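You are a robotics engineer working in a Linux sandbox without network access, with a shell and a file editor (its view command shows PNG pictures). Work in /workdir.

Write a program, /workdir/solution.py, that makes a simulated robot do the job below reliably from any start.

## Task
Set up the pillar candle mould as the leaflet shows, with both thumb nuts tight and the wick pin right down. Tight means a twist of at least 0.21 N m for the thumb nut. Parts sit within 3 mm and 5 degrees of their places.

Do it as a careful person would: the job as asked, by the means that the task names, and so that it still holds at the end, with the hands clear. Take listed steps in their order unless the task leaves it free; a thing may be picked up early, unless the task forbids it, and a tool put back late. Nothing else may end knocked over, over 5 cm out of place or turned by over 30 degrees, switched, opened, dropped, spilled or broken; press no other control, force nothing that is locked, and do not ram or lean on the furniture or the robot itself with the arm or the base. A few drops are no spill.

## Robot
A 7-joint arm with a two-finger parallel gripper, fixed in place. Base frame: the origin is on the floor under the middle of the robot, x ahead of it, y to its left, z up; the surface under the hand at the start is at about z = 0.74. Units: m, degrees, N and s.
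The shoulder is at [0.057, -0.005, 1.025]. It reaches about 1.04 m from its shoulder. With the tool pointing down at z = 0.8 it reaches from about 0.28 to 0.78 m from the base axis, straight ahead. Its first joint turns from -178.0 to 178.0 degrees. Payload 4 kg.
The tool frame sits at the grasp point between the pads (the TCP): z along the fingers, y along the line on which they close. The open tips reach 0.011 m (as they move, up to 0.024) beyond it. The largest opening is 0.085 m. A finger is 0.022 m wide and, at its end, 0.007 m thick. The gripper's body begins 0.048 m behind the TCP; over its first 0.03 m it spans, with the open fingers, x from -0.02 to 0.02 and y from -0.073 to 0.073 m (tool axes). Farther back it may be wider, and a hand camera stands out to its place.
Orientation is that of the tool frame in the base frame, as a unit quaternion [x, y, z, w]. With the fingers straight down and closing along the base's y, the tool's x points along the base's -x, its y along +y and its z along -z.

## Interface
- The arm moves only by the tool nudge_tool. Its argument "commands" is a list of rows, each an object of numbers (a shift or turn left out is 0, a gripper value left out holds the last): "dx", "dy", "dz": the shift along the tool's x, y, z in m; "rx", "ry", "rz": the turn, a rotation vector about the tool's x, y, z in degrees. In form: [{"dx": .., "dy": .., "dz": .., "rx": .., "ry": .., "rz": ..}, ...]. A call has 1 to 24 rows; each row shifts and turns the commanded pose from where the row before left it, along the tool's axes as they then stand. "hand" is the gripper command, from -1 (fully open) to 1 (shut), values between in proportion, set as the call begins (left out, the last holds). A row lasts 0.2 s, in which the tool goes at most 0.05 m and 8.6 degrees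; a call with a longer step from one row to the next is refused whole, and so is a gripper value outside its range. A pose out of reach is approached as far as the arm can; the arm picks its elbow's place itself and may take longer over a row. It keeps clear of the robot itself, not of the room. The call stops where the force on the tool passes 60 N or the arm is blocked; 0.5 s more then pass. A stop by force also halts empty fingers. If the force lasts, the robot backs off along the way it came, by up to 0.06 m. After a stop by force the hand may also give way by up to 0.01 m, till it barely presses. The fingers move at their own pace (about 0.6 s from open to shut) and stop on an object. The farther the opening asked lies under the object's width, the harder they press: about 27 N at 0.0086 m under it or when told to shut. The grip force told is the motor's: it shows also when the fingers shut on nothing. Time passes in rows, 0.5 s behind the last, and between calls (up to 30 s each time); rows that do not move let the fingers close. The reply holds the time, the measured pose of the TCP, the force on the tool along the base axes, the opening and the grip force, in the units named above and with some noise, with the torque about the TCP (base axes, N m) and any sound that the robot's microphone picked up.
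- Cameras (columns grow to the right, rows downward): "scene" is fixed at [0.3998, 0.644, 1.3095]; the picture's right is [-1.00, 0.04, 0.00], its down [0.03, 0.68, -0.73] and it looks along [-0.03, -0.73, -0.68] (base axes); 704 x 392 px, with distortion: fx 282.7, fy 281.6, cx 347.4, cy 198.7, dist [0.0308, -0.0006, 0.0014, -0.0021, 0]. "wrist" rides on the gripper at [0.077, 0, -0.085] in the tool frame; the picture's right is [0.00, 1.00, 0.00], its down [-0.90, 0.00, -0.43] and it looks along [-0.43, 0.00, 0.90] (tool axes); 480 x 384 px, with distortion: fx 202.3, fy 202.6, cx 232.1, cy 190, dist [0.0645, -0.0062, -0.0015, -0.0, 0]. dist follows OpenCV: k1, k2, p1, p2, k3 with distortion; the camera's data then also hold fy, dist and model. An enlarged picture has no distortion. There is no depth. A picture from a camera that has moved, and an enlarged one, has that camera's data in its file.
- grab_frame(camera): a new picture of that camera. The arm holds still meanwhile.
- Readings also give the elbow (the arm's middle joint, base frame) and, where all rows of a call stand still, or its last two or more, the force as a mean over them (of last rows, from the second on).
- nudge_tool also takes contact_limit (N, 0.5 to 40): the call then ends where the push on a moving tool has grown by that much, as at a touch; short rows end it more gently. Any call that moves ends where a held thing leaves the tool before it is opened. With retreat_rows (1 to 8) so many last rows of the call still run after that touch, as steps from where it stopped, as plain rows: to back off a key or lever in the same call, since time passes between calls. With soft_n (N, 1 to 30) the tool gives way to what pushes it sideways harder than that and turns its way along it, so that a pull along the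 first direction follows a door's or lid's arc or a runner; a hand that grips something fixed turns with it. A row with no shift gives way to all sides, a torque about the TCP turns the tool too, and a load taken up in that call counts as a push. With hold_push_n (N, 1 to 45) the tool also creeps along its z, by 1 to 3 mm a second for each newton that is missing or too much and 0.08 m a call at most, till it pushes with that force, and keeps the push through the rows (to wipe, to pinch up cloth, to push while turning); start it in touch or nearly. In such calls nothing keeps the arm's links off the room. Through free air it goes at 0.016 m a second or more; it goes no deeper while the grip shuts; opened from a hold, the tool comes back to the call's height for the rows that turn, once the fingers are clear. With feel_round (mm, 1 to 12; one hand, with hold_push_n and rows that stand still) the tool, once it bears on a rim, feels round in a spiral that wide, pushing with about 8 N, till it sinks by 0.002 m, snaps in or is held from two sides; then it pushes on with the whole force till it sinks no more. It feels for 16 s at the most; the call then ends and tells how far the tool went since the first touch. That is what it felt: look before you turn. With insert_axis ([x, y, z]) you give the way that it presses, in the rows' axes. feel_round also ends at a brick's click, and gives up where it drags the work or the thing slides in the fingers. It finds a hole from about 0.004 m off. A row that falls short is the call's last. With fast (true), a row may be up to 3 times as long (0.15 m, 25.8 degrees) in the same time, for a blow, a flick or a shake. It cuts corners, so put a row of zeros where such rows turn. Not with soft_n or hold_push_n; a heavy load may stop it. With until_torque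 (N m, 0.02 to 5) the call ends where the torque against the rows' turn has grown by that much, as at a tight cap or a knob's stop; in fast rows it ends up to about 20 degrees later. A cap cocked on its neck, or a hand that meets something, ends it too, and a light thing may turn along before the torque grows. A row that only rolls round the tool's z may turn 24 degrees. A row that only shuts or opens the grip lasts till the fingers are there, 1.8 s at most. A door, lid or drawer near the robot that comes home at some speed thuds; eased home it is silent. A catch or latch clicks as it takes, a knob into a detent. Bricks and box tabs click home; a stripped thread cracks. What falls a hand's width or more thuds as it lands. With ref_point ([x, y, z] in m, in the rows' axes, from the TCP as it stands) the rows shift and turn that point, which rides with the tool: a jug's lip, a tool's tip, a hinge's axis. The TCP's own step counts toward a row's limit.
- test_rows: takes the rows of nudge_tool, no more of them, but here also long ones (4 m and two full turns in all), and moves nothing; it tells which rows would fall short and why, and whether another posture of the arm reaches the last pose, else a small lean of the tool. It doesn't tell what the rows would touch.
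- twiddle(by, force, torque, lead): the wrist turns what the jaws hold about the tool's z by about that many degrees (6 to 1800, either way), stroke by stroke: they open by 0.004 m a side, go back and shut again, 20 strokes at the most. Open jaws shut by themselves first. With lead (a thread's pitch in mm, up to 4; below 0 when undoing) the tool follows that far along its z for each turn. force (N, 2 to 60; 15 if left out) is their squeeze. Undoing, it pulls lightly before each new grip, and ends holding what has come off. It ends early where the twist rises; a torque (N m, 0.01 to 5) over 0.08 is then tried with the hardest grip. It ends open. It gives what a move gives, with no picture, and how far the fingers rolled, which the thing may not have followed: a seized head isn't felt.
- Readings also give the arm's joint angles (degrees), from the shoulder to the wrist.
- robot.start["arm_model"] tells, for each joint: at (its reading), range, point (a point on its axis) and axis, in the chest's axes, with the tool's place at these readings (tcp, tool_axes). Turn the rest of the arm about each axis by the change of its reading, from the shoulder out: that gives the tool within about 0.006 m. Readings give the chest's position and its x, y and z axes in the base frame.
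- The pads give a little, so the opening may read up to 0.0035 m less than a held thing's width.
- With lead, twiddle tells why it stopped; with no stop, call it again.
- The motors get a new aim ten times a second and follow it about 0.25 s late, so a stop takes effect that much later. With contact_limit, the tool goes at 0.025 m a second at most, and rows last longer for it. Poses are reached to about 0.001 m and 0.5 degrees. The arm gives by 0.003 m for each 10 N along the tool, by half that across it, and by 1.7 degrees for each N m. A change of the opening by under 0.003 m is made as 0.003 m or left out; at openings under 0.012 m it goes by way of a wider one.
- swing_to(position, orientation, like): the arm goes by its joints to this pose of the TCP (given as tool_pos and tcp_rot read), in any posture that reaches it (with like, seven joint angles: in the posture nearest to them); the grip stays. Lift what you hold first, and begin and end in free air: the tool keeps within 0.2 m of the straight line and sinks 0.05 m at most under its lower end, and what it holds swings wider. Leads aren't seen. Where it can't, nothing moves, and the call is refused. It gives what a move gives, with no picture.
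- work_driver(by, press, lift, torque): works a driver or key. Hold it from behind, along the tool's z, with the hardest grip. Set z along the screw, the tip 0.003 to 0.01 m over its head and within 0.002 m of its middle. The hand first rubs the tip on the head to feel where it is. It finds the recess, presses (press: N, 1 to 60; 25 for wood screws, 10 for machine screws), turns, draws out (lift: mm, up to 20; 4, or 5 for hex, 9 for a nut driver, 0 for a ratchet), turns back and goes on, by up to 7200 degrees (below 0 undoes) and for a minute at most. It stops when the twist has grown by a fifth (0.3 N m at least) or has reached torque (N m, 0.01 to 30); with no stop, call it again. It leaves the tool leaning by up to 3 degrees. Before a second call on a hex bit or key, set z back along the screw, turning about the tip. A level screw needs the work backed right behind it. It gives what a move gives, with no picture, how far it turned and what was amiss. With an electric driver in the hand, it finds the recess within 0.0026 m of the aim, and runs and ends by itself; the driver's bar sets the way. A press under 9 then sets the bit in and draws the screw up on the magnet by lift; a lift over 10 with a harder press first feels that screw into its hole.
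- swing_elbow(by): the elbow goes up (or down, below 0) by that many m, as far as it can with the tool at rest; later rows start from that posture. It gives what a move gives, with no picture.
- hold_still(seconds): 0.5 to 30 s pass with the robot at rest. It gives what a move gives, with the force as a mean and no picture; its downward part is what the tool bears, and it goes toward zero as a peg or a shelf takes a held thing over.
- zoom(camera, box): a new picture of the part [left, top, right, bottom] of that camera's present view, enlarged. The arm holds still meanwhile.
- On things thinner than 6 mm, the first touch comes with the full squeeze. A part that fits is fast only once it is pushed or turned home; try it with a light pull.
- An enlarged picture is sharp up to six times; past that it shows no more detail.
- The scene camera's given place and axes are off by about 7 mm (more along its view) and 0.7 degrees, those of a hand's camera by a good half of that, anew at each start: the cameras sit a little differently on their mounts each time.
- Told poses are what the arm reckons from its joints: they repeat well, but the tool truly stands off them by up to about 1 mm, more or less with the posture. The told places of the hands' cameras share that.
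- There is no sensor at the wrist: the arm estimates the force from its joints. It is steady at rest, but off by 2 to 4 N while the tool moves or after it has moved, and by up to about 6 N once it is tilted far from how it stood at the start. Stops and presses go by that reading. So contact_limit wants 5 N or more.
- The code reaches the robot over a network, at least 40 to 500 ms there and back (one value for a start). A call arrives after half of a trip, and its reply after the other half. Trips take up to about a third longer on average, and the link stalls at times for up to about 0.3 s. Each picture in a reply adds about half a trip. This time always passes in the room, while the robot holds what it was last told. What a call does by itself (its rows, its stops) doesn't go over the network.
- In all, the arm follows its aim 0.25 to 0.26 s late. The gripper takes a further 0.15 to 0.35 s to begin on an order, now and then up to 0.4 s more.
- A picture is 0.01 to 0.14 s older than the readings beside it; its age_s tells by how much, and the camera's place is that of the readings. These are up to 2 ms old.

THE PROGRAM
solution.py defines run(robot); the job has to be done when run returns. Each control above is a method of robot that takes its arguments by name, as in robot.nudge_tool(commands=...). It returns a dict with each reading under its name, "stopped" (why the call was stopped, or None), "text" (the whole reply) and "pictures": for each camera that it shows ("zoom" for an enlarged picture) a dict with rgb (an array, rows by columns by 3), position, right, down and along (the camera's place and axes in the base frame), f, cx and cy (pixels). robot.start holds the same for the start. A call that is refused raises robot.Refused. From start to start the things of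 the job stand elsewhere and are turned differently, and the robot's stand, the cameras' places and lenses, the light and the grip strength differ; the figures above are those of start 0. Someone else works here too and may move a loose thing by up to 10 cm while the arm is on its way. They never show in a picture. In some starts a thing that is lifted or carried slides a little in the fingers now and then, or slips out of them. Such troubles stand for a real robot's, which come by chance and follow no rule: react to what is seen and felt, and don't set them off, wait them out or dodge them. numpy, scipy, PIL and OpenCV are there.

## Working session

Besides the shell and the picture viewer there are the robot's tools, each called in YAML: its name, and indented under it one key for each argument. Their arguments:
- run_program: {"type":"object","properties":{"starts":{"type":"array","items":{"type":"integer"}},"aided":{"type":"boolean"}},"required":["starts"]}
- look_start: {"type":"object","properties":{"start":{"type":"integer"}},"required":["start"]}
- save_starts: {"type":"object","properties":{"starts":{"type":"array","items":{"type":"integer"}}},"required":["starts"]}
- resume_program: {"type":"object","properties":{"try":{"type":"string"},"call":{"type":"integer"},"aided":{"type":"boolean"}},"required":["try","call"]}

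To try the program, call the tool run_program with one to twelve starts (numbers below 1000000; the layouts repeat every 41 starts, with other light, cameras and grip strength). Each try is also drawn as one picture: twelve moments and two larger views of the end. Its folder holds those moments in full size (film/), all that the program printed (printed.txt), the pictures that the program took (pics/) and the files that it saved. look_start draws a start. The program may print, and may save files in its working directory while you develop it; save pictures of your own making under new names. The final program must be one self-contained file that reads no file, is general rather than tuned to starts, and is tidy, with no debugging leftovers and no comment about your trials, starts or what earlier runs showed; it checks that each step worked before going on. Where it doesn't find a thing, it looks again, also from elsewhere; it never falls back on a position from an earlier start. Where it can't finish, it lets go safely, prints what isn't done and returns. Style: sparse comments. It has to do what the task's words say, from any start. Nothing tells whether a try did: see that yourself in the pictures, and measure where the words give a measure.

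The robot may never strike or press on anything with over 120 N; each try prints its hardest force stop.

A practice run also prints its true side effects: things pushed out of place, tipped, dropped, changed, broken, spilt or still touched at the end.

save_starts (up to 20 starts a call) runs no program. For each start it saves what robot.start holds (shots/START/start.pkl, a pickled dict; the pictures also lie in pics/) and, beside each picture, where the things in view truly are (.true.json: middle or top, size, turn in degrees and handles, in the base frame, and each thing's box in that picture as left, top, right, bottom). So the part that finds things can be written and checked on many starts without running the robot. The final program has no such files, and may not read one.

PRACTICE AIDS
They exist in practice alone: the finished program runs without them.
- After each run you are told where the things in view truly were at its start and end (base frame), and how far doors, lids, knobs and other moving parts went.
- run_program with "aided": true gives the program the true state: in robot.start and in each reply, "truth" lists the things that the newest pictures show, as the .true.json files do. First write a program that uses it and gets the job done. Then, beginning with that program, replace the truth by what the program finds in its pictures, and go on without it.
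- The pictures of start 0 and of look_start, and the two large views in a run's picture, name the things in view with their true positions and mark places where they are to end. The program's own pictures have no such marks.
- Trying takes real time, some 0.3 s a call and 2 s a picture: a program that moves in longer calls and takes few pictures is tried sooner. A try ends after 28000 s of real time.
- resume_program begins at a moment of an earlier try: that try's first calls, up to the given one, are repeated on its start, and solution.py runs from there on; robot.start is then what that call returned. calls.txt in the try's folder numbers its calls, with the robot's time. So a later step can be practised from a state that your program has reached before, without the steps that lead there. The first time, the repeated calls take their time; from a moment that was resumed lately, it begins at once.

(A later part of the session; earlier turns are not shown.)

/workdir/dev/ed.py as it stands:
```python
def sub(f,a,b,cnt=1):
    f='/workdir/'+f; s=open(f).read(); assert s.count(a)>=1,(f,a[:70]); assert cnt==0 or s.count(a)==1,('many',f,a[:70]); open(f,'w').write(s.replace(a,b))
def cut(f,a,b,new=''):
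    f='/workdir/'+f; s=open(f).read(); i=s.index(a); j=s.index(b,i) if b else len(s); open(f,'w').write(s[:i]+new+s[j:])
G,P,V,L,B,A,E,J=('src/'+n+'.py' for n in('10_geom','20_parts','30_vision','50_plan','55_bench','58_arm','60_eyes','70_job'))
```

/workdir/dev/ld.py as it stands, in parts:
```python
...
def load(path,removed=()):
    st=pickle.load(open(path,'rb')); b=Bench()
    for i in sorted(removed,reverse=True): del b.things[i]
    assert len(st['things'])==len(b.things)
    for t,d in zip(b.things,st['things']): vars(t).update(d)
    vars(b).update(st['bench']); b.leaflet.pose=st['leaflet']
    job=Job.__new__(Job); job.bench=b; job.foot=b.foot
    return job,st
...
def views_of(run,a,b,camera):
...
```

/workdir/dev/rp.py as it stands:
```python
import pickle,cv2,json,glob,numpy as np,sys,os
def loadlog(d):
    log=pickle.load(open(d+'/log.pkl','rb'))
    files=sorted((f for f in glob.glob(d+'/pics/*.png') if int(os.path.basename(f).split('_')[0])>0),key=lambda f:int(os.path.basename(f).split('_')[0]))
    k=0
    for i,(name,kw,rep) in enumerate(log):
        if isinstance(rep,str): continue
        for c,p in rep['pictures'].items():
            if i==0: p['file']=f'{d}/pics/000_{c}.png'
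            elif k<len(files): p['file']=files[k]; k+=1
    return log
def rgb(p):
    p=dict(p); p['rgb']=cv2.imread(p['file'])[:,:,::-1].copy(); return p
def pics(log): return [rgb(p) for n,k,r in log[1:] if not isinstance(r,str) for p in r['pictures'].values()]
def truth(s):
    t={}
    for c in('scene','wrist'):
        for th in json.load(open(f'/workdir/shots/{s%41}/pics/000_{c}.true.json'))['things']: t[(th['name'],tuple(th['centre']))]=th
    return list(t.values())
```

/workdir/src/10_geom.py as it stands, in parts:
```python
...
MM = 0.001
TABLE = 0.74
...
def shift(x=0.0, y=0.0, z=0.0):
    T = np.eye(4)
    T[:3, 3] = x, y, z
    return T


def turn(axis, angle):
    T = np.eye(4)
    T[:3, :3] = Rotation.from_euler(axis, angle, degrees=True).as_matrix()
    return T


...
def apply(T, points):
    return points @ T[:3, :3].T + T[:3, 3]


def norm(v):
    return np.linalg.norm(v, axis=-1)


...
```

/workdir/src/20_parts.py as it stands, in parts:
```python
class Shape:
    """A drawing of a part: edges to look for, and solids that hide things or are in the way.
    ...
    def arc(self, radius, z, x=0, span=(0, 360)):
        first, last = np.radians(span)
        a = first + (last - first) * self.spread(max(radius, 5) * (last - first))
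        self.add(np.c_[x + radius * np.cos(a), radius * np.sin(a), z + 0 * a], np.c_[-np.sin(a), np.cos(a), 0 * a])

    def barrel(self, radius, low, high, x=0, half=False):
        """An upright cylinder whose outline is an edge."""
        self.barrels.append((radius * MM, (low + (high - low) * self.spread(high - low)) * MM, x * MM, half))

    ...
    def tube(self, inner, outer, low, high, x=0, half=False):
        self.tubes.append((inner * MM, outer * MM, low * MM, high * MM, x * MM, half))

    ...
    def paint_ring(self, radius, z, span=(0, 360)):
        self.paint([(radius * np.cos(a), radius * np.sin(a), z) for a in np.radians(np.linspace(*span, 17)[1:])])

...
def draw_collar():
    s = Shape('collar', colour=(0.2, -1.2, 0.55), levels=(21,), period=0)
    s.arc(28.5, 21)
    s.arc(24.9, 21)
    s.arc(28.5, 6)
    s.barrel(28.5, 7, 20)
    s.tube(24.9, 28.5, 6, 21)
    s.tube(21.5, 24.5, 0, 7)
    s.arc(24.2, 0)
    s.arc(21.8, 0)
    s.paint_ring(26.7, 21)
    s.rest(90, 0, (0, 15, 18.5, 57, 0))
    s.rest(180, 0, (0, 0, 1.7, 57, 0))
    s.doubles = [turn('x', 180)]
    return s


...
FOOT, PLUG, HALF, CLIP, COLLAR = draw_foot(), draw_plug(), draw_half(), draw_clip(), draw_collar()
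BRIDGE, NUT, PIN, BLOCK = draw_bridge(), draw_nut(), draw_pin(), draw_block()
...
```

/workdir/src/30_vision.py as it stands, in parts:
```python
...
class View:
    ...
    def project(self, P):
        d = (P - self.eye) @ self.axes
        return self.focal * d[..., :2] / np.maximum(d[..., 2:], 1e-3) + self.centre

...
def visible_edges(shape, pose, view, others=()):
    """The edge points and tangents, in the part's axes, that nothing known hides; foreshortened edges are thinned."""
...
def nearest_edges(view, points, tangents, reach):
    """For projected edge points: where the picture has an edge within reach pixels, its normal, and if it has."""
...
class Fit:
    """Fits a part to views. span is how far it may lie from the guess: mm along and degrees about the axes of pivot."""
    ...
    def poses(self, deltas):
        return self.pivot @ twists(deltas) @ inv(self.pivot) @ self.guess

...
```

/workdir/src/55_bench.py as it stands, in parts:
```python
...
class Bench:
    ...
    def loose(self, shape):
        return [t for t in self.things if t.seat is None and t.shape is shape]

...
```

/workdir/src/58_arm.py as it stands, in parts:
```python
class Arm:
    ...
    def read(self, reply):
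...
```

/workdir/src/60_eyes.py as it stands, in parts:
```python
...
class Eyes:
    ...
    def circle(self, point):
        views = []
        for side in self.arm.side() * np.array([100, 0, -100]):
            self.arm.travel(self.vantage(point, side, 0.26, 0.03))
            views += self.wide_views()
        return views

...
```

View /workdir/dev/v1.png

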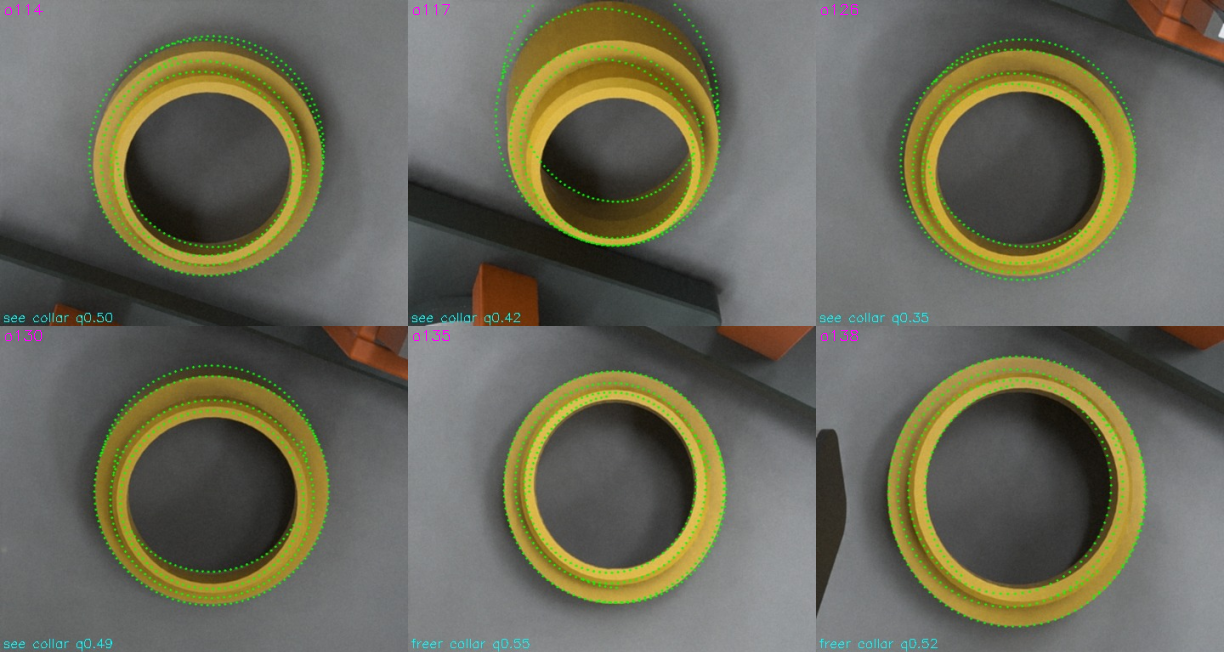

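```bash
cd /workdir && cat > dev/t_y.py <<'E'
exec(open('/workdir/dev/ld.py').read())
from scipy.optimize import least_squares
data=[]
for run,calls in (('runs/025_start7',(290,293,295,306,335,338,340)),('runs/025_start19',(262,291,294,296,298))):
    sts=sorted(glob.glob(run+'/state*.pkl')); s=[x for x in sts if int(x[-7:-4])>=calls[0]][0]
    job,st=load(s); t=job.bench.loose(COLLAR)[0]
    c=t.pose[:2,3]
    for n in calls: data.append((views_of(run,n,n,st['camera'])[0],shift(*c,TABLE+0.021)@turn('x',180)))
arcs=np.array([(28.5,7),(20,0),(22.4,0),(28.5,21),(24.2,7)],float)
def shape_of(arcs):
    s=Shape('collar',period=0)
    for r,z in arcs: s.arc(r,z)
    s.tube(24.9,arcs[0,0],arcs[0,1],21); s.tube(arcs[1,0]+.2,arcs[2,0],0,7); s.tube(22,24.1,2.5,7)
    return s
for it in range(4):
    s=shape_of(arcs); obs=[]; poses=[]; qs=[]
    for v,T in data:
        f=Fit(s,T,[v],(4,4,1,0,0,0)); poses.append(f.pose); qs.append(f.quality)
        P,t=visible_edges(s,f.pose,v); at,nm,ok=nearest_edges(v,apply(f.pose,P),t@f.pose[:3,:3].T,5 if it<2 else 3)
        k=norm(np.c_[norm(P[:,:2]),P[:,2]][:,None]-arcs*MM).argmin(1); th=np.arctan2(P[:,1],P[:,0])
        obs.append((v,k[ok],th[ok],at[ok],nm[ok]))
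    def res(x):
        a=x[:arcs.size].reshape(-1,2); out=[]
        for i,(v,k,th,at,nm) in enumerate(obs):
            P=np.c_[a[k,0]*np.cos(th),a[k,0]*np.sin(th),a[k,1]]*MM; d=x[arcs.size+3*i:][:3]
            Q=apply(poses[i],P)+d*MM; out+=[((v.project(Q)-at)*nm).sum(1),[(poses[i][2,3]/MM+d[2]-761)*3]]
        return np.concatenate(out+[[(a[0,0]-28.5)*50,(a[3,0]-28.5)*50,(a[3,1]-21)*50,(a[1,1])*10]])
    x=least_squares(res,np.r_[arcs.ravel(),np.zeros(3*len(obs))],loss='cauchy').x
    arcs=x[:arcs.size].reshape(-1,2); print(np.round(qs,2),arcs.round(2).tolist())
rows=[]
for (v,T),p in list(zip(data,poses))[:6]:
    f=Fit(shape_of(arcs),p,[v],(2,2,1,0,0,0)); im=v.image[:,:,::-1].astype(np.uint8).copy()
    for u in v.project(apply(f.pose,visible_edges(f.shape,f.pose,v)[0])): cv2.circle(im,tuple(int(round(a*16)) for a in u),12,(0,255,0),-1,cv2.LINE_AA,4)
    rows.append(cv2.resize(im,(420,336)))
cv2.imwrite('dev/v.png',np.vstack([np.hstack(rows[:3]),np.hstack(rows[3:])]))
E
timeout 500 python3 dev/t_y.py 2>&1 | tail -12
```

```text
[0.62 0.67 0.63 0.62 0.62 0.66 0.58 0.63 0.62 0.68 0.59 0.63] [[28.5, 7.22], [20.36, 0.27], [22.79, 0.28], [28.46, 21.0], [24.17, 6.01]]
[0.93 0.87 0.93 0.94 0.93 0.94 0.94 0.92 0.91 0.89 0.86 0.92] [[28.5, 7.19], [20.35, 0.24], [22.79, 0.24], [28.45, 21.0], [24.18, 5.45]]
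[0.94 0.87 0.93 0.94 0.93 0.96 0.95 0.93 0.92 0.91 0.88 0.93] [[28.5, 7.18], [20.35, 0.24], [22.78, 0.24], [28.44, 21.0], [24.22, 5.09]]
[0.93 0.86 0.93 0.93 0.92 0.98 0.9  0.91 0.9  0.93 0.81 0.91] [[28.5, 7.16], [20.35, 0.22], [22.78, 0.22], [28.44, 21.0], [24.21, 5.28]]
```

View /workdir/dev/v.png

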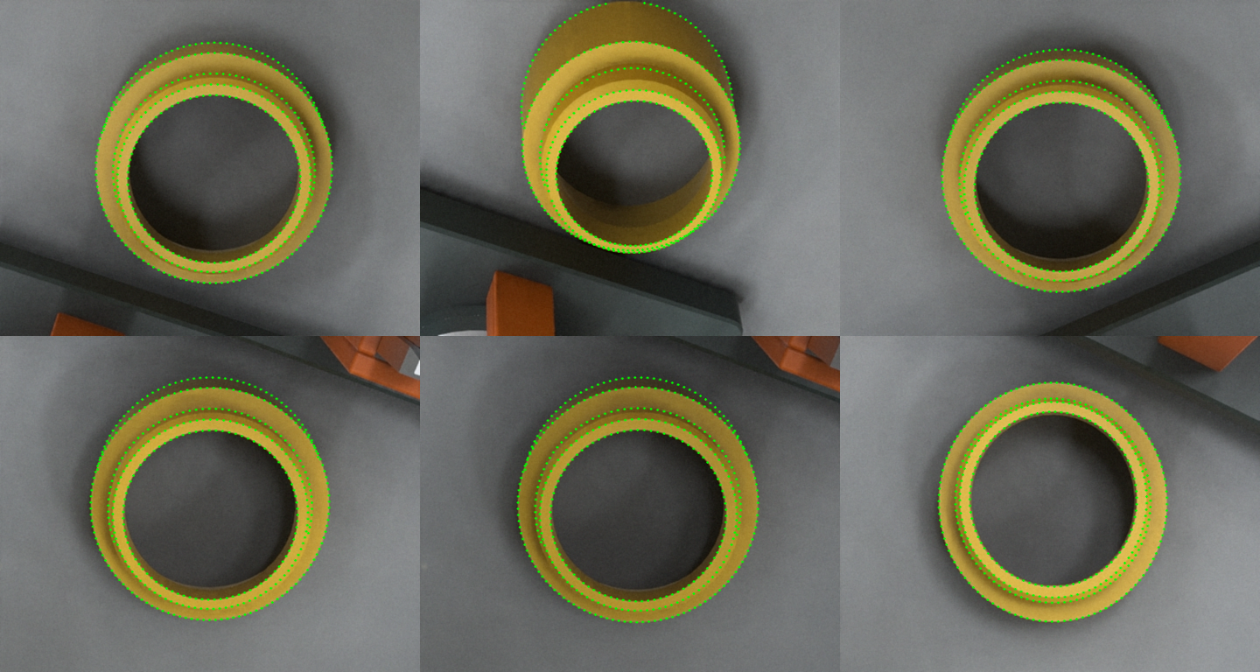

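```bash
cd /workdir && python3 - <<'E'
exec(open('dev/ed.py').read())
cut(P,"    s.arc(28.5, 21)\n","    s.paint_ring(26.7",'''    for radius, z in ((28.5, 21), (24.9, 21), (28.5, 7.2), (22.8, 0.2), (20.35, 0.2)):
        s.arc(radius, z)
    s.barrel(28.5, 8, 20)
    s.tube(24.9, 28.5, 7.2, 21)
    s.tube(20.4, 22.8, 0, 7.2)
    s.tube(22, 24.2, 3, 9)
''')
s=open('dev/t_y.py').read()
s=s.replace("(('runs/025_start7',(290,293,295,306,335,338,340)),('runs/025_start19',(262,291,294,296,298)))","(('runs/022_start16',(335,337,341)),('runs/022_start16',(356,359,361,365)))")
s=s.replace("if int(x[-7:-4])>=calls[0]][0]","if int(x[-7:-4])<=calls[0]][-1]")
s=s.replace("t=job.bench.loose(COLLAR)[0]","t=max(job.bench.loose(NUT),key=lambda t:t.pose[0,3])").replace("TABLE+0.021","TABLE+0.017").replace("-761","-757")
s=s.replace("[(28.5,7),(20,0),(22.4,0),(28.5,21),(24.2,7)]","[(14.5,5),(4.3,0),(9,0),(14.5,17)]")
s=s.replace("s=Shape('collar',period=0)","s=Shape('nut',1.0,period=0)")
s=s.replace("s.tube(24.9,arcs[0,0],arcs[0,1],21); s.tube(arcs[1,0]+.2,arcs[2,0],0,7); s.tube(22,24.1,2.5,7)","s.tube(4.3,arcs[0,0],arcs[0,1],17); s.tube(arcs[1,0],arcs[2,0],0,6)")
s=s.replace("(a[0,0]-28.5)*50,(a[3,0]-28.5)*50,(a[3,1]-21)*50","(a[0,0]-14.5)*10,(a[3,0]-14.5)*50,(a[3,1]-17)*50")
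open('dev/t_z.py','w').write(s)
E
timeout 500 python3 dev/t_z.py 2>&1 | tail -5
```

```text
[0.66 0.83 0.87 0.75 0.65 0.84 0.89] [[14.49, 5.03], [4.97, -0.01], [9.0, 0.06], [14.5, 17.0]]
[0.67 0.9  0.91 0.71 0.67 0.91 0.93] [[14.49, 5.02], [5.35, 0.02], [9.01, 0.05], [14.5, 17.0]]
[0.77 0.97 0.93 0.8  0.77 0.96 0.93] [[14.49, 5.03], [5.36, 0.02], [9.01, 0.06], [14.5, 17.0]]
[0.76 0.97 0.93 0.8  0.77 0.96 0.93] [[14.49, 5.03], [5.36, 0.02], [9.01, 0.06], [14.5, 17.0]]
```

View /workdir/dev/v.png

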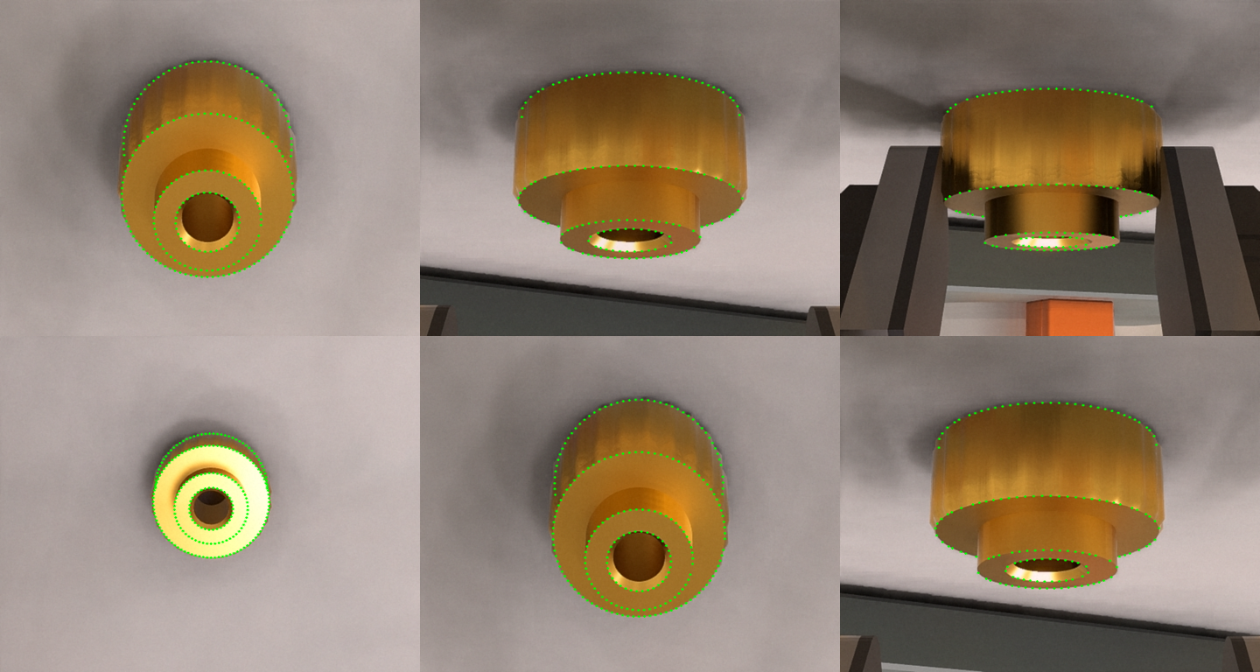

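```bash
cd /workdir; ls; wc src/*.py; cat build.sh; cat src/10_geom.py src/20_parts.py
```

```text
__pycache__
bak
build.sh
dev
pics
runs
shots
solution.py
src
start0
  126   427  3295 src/10_geom.py
  334  1959 13797 src/20_parts.py
  294  1941 15641 src/30_vision.py
  157  1183  7999 src/50_plan.py
   86   465  3824 src/55_bench.py
  139   690  6336 src/58_arm.py
  263  1707 14208 src/60_eyes.py
  495  2671 23774 src/70_job.py
 1894 11043 88874 total
#!/bin/bash
# build.sh final | build.sh [extra.py] | build.sh resume RUNDIR CALL [extra.py]
cd /workdir
if [ "$1" = final ]; then cat src/*.py | grep -v '#DEV' > solution.py
elif [ "$1" = resume ]; then (cat src/[1-3]*.py dev/hooks.py src/[4-9]*.py $4; echo; echo "STATE=($3,'$(base64 -w0 $2/state$(printf %03d $3).pkl)')"; cat dev/wrap.py) > solution.py
else cat src/[1-3]*.py dev/hooks.py src/[4-9]*.py $1 dev/wrap.py > solution.py; fi
python3 -m py_compile solution.py
"""Assembles the pillar candle mould: plug, halves, clips, collar, bridge, thumb nuts, wick pin.

Parts are found by fitting their edges to pictures of the wrist camera. Poses are 4x4 matrices in the base
frame; lengths are in m and angles in degrees, except in the part drawings, which are in mm.
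"""
import copy
import functools
import itertools

import cv2
import numpy as np
from scipy.ndimage import gaussian_filter1d
from scipy.spatial import ConvexHull, cKDTree
from scipy.spatial.transform import Rotation

MM = 0.001
TABLE = 0.74
SHOULDER = np.array([0.06, 0.0, 1.025])
UPPER_ARM, FOREARM, WRIST_TO_TCP = 0.4208, 0.3143, 0.309
FULL_OPENING = 0.085
OUT_OF_REACH = 'out of reach'


def shift(x=0.0, y=0.0, z=0.0):
    T = np.eye(4)
    T[:3, 3] = x, y, z
    return T


def turn(axis, angle):
    T = np.eye(4)
    T[:3, :3] = Rotation.from_euler(axis, angle, degrees=True).as_matrix()
    return T


def twists(deltas):
    """Poses from rows of (shift, rotation vector in radians)."""
    deltas = np.atleast_2d(deltas)
    T = np.tile(np.eye(4), (len(deltas), 1, 1))
    T[:, :3, :3] = Rotation.from_rotvec(deltas[:, 3:]).as_matrix()
    T[:, :3, 3] = deltas[:, :3]
    return T


def untwist(T):
    return np.r_[T[:3, 3], Rotation.from_matrix(T[:3, :3]).as_rotvec()]


def inv(T):
    return np.linalg.inv(T)


def apply(T, points):
    return points @ T[:3, :3].T + T[:3, 3]


def norm(v):
    return np.linalg.norm(v, axis=-1)


def wrap(angle):
    return (angle + 180) % 360 - 180


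def heading(T):
    return np.degrees(np.arctan2(T[1, 0], T[0, 0]))


def lean(T):
    return np.degrees(np.arccos(min(1.0, abs(T[2, 2]))))


def standing(T):
    return T[2, 2] > 0.75


def angle_between(A, B):
    return np.degrees(Rotation.from_matrix(A[:3, :3].T @ B[:3, :3]).magnitude())


def apart(A, B):
    return norm(A[:2, 3] - B[:2, 3])


def azimuth(point):
    return np.degrees(np.arctan2(point[1] - SHOULDER[1], point[0] - SHOULDER[0]))


def raised(T, by):
    return shift(z=by) @ T


def hand_down(point, yaw):
    """Tool pose with the fingers straight down and the camera's side towards yaw."""
    return shift(*point) @ turn('z', yaw) @ turn('x', 180)


def roll(tool):
    """How far the camera's side is turned from pointing away from the robot: about the last joint's angle."""
    upright = Rotation.align_vectors([[0, 0, -1]], [tool[:3, 2]])[0].apply(tool[:3, 0])
    return wrap(np.degrees(np.arctan2(upright[1], upright[0])) - azimuth(wrist(tool)))


def wrist(tool):
    return tool[:3, 3] - WRIST_TO_TCP * tool[:3, 2]


def stretch(tool):
    return norm(wrist(tool) - SHOULDER)


def bend(tool):
    """The turn from the forearm's direction to the tool's with the elbow on top, as a rotation vector in degrees."""
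    arm = wrist(tool) - SHOULDER
    length = norm(arm)
    drop = np.arccos(np.clip((length ** 2 + FOREARM ** 2 - UPPER_ARM ** 2) / (2 * length * FOREARM), -1, 1))
    pitch = np.arctan2(arm[2], norm(arm[:2])) - drop
    forearm = np.r_[np.cos(pitch) * arm[:2] / norm(arm[:2]), np.sin(pitch)]
    return Rotation.align_vectors([tool[:3, 2]], [forearm])[0].as_rotvec(degrees=True)


def tip_reach(opening):
    """How far the fingertips stand beyond the TCP at an opening."""
    return np.sqrt(0.05715 ** 2 - (opening / 2 - 0.005) ** 2) - 0.0321


class Shape:
    """A drawing of a part: edges to look for, and solids that hide things or are in the way.

    It looks the same when turned by its period (0: by any angle) and, if its two ends are alike, after its flip.
    Its doubles are turns after which it looks similar from afar.
    """

    def __init__(self, name, spacing=1.5, colour=None, levels=(), period=360):
        self.name, self.spacing, self.colour, self.period = name, spacing, colour, period
        self.levels = [z * MM for z in levels]
        self.points, self.tangents, self.face = (np.zeros((0, 3)) for _ in range(3))
        self.barrels, self.rims, self.boxes, self.tubes, self.rests = [], [], [], [], []
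        self.flip, self.doubles = np.eye(4), []

    def add(self, points, tangents):
        self.points = np.vstack([self.points, points * MM])
        self.tangents = np.vstack([self.tangents, tangents])

    def spread(self, length):
        count = max(2, int(round(length / self.spacing)))
        return (np.arange(count) + 0.5) / count

    def line(self, a, b):
        a, b = np.array(a, float), np.array(b, float)
        parts = self.spread(norm(b - a))
        self.add(a + np.outer(parts, b - a), np.tile((b - a) / norm(b - a), (len(parts), 1)))

    def arc(self, radius, z, x=0, span=(0, 360)):
        first, last = np.radians(span)
        a = first + (last - first) * self.spread(max(radius, 5) * (last - first))
        self.add(np.c_[x + radius * np.cos(a), radius * np.sin(a), z + 0 * a], np.c_[-np.sin(a), np.cos(a), 0 * a])

    def barrel(self, radius, low, high, x=0, half=False):
        """An upright cylinder whose outline is an edge."""
        self.barrels.append((radius * MM, (low + (high - low) * self.spread(high - low)) * MM, x * MM, half))

    def rim(self, radius, z, slopes):
        """A blunt round edge that shows only in outline; slopes are the elevations of its two faces' normals."""
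        self.rims.append((radius * MM, z * MM, np.radians(slopes), 2 * np.pi * self.spread(2 * np.pi * radius)))

    def box(self, xs, ys, zs):
        limits = np.array([xs, ys, zs]) * MM
        self.boxes.append((limits.mean(1), abs(limits[:, 1] - limits[:, 0]) / 2))

    def tube(self, inner, outer, low, high, x=0, half=False):
        self.tubes.append((inner * MM, outer * MM, low * MM, high * MM, x * MM, half))

    def paint(self, points):
        self.face = np.vstack([self.face, np.array(points) * MM])

    def paint_ring(self, radius, z, span=(0, 360)):
        self.paint([(radius * np.cos(a), radius * np.sin(a), z) for a in np.radians(np.linspace(*span, 17)[1:])])

    def rest(self, pitch, spin, *grips):
        """A way to lie when fallen.

        A grip is a point's y and z, the fingertips' height, the width, the hand's heading and its tilts if not all will do.
        """
        pose = turn('y', pitch) @ turn('z', spin)
        pose = shift(*-apply(pose, self.middle())[:2], -apply(pose, self.skin())[:, 2].min()) @ pose
        self.rests.append((pose, [((*apply(pose, np.array([0, y, z]) * MM)[:2], height * MM), width * MM, yaw, tilts)
                                  for y, z, height, width, yaw, *tilts in grips]))

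    def middle(self):
        return (self.skin().min(0) + self.skin().max(0)) / 2

    def edges(self, eye):
        points, tangents = [self.points], [self.tangents]
        for radius, heights, x, half in self.barrels:
            away = np.hypot(eye[0] - x, eye[1])
            for side in (-1, 1) if away > 1.5 * radius else ():
                a = np.arctan2(eye[1], eye[0] - x) + side * np.arccos(radius / away)
                if not half or np.cos(a) > 0.15:
                    points.append(np.c_[0 * heights + x + radius * np.cos(a), 0 * heights + radius * np.sin(a), heights])
                    tangents.append(np.tile([0.0, 0, 1], (len(heights), 1)))
        for radius, z, slopes, a in self.rims:
            outward = eye[0] * np.cos(a) + eye[1] * np.sin(a) - radius
            a = a[np.not_equal(*(outward * np.cos(s) + (eye[2] - z) * np.sin(s) > 0 for s in slopes))]
            points.append(np.c_[radius * np.cos(a), radius * np.sin(a), z + 0 * a])
            tangents.append(np.c_[-np.sin(a), np.cos(a), 0 * a])
        return np.vstack(points), np.vstack(tangents)

    def distance(self, P):
        """Signed distance from the solids."""
        def outside(*excess):
            return np.sqrt(sum(np.maximum(e, 0) ** 2 for e in excess)) + np.minimum(np.maximum.reduce(excess), 0)
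        x, y, z = P[..., 0], P[..., 1], P[..., 2]
        nearest = np.full(x.shape, np.inf)
        for middle, half in self.boxes:
            nearest = np.minimum(nearest, outside(*(abs(c - m) - h for c, m, h in zip((x, y, z), middle, half))))
        for inner, outer, low, high, x0, half in self.tubes:
            r = np.hypot(x - x0, y)
            excess = [np.maximum(r - outer, inner - r if inner else -1), np.maximum(z - high, low - z)]
            nearest = np.minimum(nearest, outside(*excess, *([x0 - x] if half else [])))
        return nearest

    def skin(self):
        """Points spread over the solids' surfaces, for clearance checks."""
        if not hasattr(self, 'cloud'):
            def steps(low, high):
                return np.linspace(low, high, int((high - low) / 0.006) + 2)
            cloud = []
            for middle, half in self.boxes:
                grid = np.array(list(itertools.product(*(steps(-h, h) for h in half))))
                cloud += list(middle + grid[(abs(grid) > half - 1e-6).any(1)])
            for inner, outer, low, high, x0, half in self.tubes:
                angles = steps(-np.pi * outer, np.pi * outer) / outer / (2 if half else 1)
                rings = [(outer, z) for z in steps(low, high)] + [(inner, low), (inner, high)]
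                cloud += [(x0 + r * np.cos(a), r * np.sin(a), z) for r, z in rings for a in angles]
            self.cloud = np.array(cloud)
        return self.cloud


def draw_foot():
    s = Shape('foot', 2.0, colour=(-0.13, -0.02, 0.15), levels=(15.4, 26), period=180)
    for k in (-1, 1):
        s.line((k * 79.8, -45, 15.4), (k * 79.8, 45, 15.4))
        s.line((-70, k * 54.9, 15.4), (70, k * 54.9, 15.4))
        for radius in (30.1, 32.5):
            s.arc(radius, 26, span=(k * 90 + 11, k * 90 + 169))
        s.arc(3, 140, x=k * 60)
        s.barrel(3.95, 70, 136, x=k * 60)
        s.tube(0, 4, 16, 139, x=k * 60)
    s.box((-79.5, 79.5), (-54.5, 54.5), (0, 15.4))
    s.tube(29.5, 32.5, 16, 25.8)
    s.paint([(x, y, 15.4) for x in (-65, -45, 45, 65) for y in (-40, -20, 20, 40)])
    return s


def draw_plug():
    s = Shape('plug', colour=(1.15, -0.1, 0.45), levels=(19.75, 22), period=0)
    s.arc(7.4, 22)
    s.rim(22.25, 22, (36, 90))
    s.rim(23.9, 19.75, (0, 36))
    s.rim(23.9, 0.8, (-90, 0))
    s.barrel(23.9, 3, 19)
    s.tube(0, 23.8, 0.8, 19.75)
    s.tube(0, 22.25, 0, 21.8)
    s.paint_ring(15, 22)
    s.rest(90, 0, (0, 15, 14, 48, 0))
    s.rest(180, 0, (0, 0, 3, 48, 0))
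    return s


def draw_half():
    """The origin is on the mould's axis; the wall bulges towards x."""
    s = Shape('half', colour=(0, 0, 0.25), levels=(79.8,))
    for z in (0.2, 79.8):
        s.arc(27.45, z, span=(-82, 82))
        s.arc(25.2, z, span=(-88, 88))
    for k in (-1, 1):
        s.spacing = 1.0
        for z in (0.2, 79.8):
            s.line((0.25, k * 26, z), (0.25, k * 37.5, z))
            s.line((2.8, k * 28, z), (2.8, k * 37.5, z))
            for x in (1.2, 3.75):
                s.line((x, k * 39.1, z), (x, k * 40.9, z))
            s.line((1.3, k * 41, z), (3.6, k * 41, z))
        s.spacing = 2.5
        for x, y in ((0.25, 24.5), (0.25, 42.05), (5.1, 42.05), (5.1, 37.85)):
            s.line((x, k * y, 7), (x, k * y, 73))
        s.box((0.25, 2.8), (k * 26, k * 41), (0, 79.8))
        s.box((0.25, 5.1), (k * 37.85, k * 42.05), (5, 75))
    s.tube(24.5, 27.6, 2, 78, half=True)
    s.tube(25.2, 27.45, 0, 79.8, half=True)
    s.barrel(27.6, 3, 77, half=True)
    s.paint_ring(26.3, 79.8, span=(-80, 80))
    s.rest(90, 0, (-33, 40, 18.5, 18.5, 0), (33, 40, 18.5, 18.5, 0))
    s.rest(90, 180, (0, 40, 6, 54, 0))
    s.flip, s.doubles = shift(z=0.08) @ turn('x', 180), [turn('z', 180)]
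    return s


def draw_clip():
    """The slot opens towards -y."""
    s = Shape('clip', 1.0, colour=(0.7, -0.7, 0.4), levels=(59.7,))
    for z in (0.3, 59.7):
        s.line((-8.4, 6.2, z), (8.4, 6.2, z))
        s.line((-5.3, 2.7, z), (5.3, 2.7, z))
        for k in (-1, 1):
            s.line((k * 8.9, -5.7, z), (k * 8.9, 5.7, z))
            s.line((k * 8.4, -6.2, z), (k * 4.2, -6.2, z))
            s.line((k * 5.75, 2.3, z), (k * 5.75, -2.5, z))
            s.line((k * 3.75, -5.8, z), (k * 3.75, -3.2, z))
    s.spacing = 2.5
    s.box((-8.9, 8.9), (2.7, 6.2), (0.3, 59.7))
    for k in (-1, 1):
        for x, y in ((8.8, 6.1), (8.8, -6.1), (3.8, -6.1)):
            s.line((k * x, y, 2), (k * x, y, 58))
        s.box((k * 5.75, k * 8.9), (-6.2, 6.2), (0.3, 59.7))
        s.box((k * 3.75, k * 8.9), (-6.2, -2.9), (0.3, 59.7))
        s.paint([(k * 7.3, y, 59.7) for y in (-4, -1, 2, 4.5)] + [(k * x, 4.5, 59.7) for x in (1.5, 4.5)])
    for spin in (0, 90, 180, 270):
        s.rest(90, spin, (0, 30, 2.2, 18 if spin % 180 else 12.5, 0), (0, 30, 2.2, 60, 90))
    s.flip, s.doubles = shift(z=0.06) @ turn('y', 180), [turn('z', a) for a in (90, 180, 270)]
    return s


def draw_collar():
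    s = Shape('collar', colour=(0.2, -1.2, 0.55), levels=(21,), period=0)
    for radius, z in ((28.5, 21), (24.9, 21), (28.5, 7.2), (22.8, 0.2), (20.35, 0.2)):
        s.arc(radius, z)
    s.barrel(28.5, 8, 20)
    s.tube(24.9, 28.5, 7.2, 21)
    s.tube(20.4, 22.8, 0, 7.2)
    s.tube(22, 24.2, 3, 9)
    s.paint_ring(26.7, 21)
    s.rest(90, 0, (0, 15, 18.5, 57, 0))
    s.rest(180, 0, (0, 0, 1.7, 57, 0))
    s.doubles = [turn('x', 180)]
    return s


def draw_bridge():
    s = Shape('bridge', colour=(0, 0.02, 0.2), levels=(11.5, 22), period=180)
    s.arc(8, 21.8)
    s.arc(4.5, 21.8)
    for k in (-1, 1):
        s.arc(5.6, 11.7, x=k * 60)
        for z in (0.5, 11.5):
            s.line((k * 74.8, -7, z), (k * 74.8, 7, z))
            s.line((-70, k * 11, z), (70, k * 11, z))
        for y in (-7, 7):
            s.line((k * 74.8, y, 1), (k * 74.8, y, 11))
        s.paint([(k * x, y, 11.5) for x in (18, 28, 38, 48) for y in (-5, 5)])
    s.box((-74.5, 74.5), (-11, 11), (0.5, 11.5))
    s.tube(0, 8, 11, 21.8)
    s.barrel(8, 13, 21)
    s.rest(90, 90, (0, 25.2, 1.8, 16, 0, -30), (0, 11, 5, 21.5, 90, -18, -5, 5, 18))
    s.rest(90, 0, (0, 13.7, 63, 22, 0, -52, -45, -38))
    s.rest(180, 0, (0, 0, 10, 22, 0))
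    return s


def draw_nut():
    s = Shape('nut', 1.0, colour=(0.22, -0.95, 0.75), levels=(17,), period=0)
    s.arc(14.5, 17)
    s.arc(4.3, 17)
    s.tube(4.3, 14.5, 5, 17)
    s.tube(4.3, 9, 0, 5)
    s.arc(14.5, 5)
    s.arc(9, 0)
    s.arc(4.3, 0)
    s.barrel(14.5, 6, 16)
    s.barrel(9, 0.5, 4.5)
    s.paint_ring(9.5, 17)
    s.rest(90, 0, (0, 15, 4.5, 29, 0))
    s.rest(180, 0, (0, 0, 1.7, 29, 0))
    s.doubles = [turn('x', 180)]
    return s


def draw_pin():
    """The origin is at the tip."""
    s = Shape('pin', 1.0, colour=(0.38, -0.3, 0.25), levels=(126.3, 128.5), period=0)
    s.arc(7, 128.5)
    s.arc(9, 126.3)
    s.arc(9, 110.3)
    s.barrel(9, 112, 125)
    s.spacing = 2.0
    s.barrel(1.95, 3, 106)
    s.tube(0, 9, 110.3, 126.3)
    s.tube(0, 7, 108.5, 128.3)
    s.tube(0, 2, 0, 108.5)
    s.paint_ring(4, 128.5)
    s.rest(86.4, 0, (0, 114, 2.2, 18, 0), (0, 85, 2.2, 4, 0))
    return s


def draw_block():
    s = Shape('block', 2.0, colour=(0.24, -0.35, 0.22), levels=(39.5,), period=90)
    for k in (-1, 1):
        s.line((k * 29.8, -25, 39.5), (k * 29.8, 25, 39.5))
        s.line((-25, k * 29.8, 39.5), (25, k * 29.8, 39.5))
    s.arc(3, 39.5)
    s.box((-29.5, 29.5), (-29.5, 29.5), (0, 39.5))
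    s.paint_ring(18, 39.5)
    return s


def draw_leaflet():
    """The origin is in the middle of the lower edge."""
    s = Shape('leaflet')
    s.box((0, 2), (-220, 220), (0, 305))
    return s


def draw_hand(opening):
    return gripper_shape(round(opening, 3))


@functools.lru_cache(maxsize=None)
def gripper_shape(opening):
    """The gripper, in the tool's axes."""
    s = Shape('hand')
    gap, tip = opening / 2 / MM, tip_reach(opening) / MM
    for k in (-1, 1):
        s.box((-11, 11), (k * gap, k * (gap + 8)), (tip - 20, tip))
        s.box((-11, 11), (k * gap, k * (gap + 13)), (tip - 38, tip - 20))
        s.box((-14, 14), (k * gap, k * (gap + 27)), (tip - 55, tip - 38))
        s.box((-19.5, 19.5), (k * min(gap + 3, 12), k * (gap + 27)), (-48, tip - 47))
    s.box((-20, 20), (-73, 73), (-78, -48))
    s.tube(0, 40, -125, -72)
    s.tube(0, 48, -320, -125)
    return s


def draw_fingertips():
    """The edges of the fully open fingertips that the wrist camera sees, in the tool's axes."""
    s = Shape('fingertips')
    for k in (-1, 1):
        s.spacing = 1.5
        for x, y in ((11, 44.29), (11, 49.35), (-11, 42.73)):
            s.line((x, k * y, -24.6), (x, k * y, 5.7))
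        s.spacing = 0.4
        for x, inner, outer, z in ((11, 45, 48.6, -25.6), (10.7, 43.4, 48.6, 8.88), (-11, 43, 44.7, -25.6)):
            s.line((x, k * inner, z), (x, k * outer, z))
    return s


def draw_fittings():
    s = Shape('fittings')
    s.box((60, 105), (-17, 17), (-125, -76))
    s.box((35, 90), (-10, 10), (-130, -103))
    s.box((35, 92), (-47, 47), (-165, -126))
    s.box((-64, -35), (-22, 22), (-138, -88))
    return s


FOOT, PLUG, HALF, CLIP, COLLAR = draw_foot(), draw_plug(), draw_half(), draw_clip(), draw_collar()
BRIDGE, NUT, PIN, BLOCK = draw_bridge(), draw_nut(), draw_pin(), draw_block()
LEAFLET, FINGERTIPS, FITTINGS = draw_leaflet(), draw_fingertips(), draw_fittings()
```

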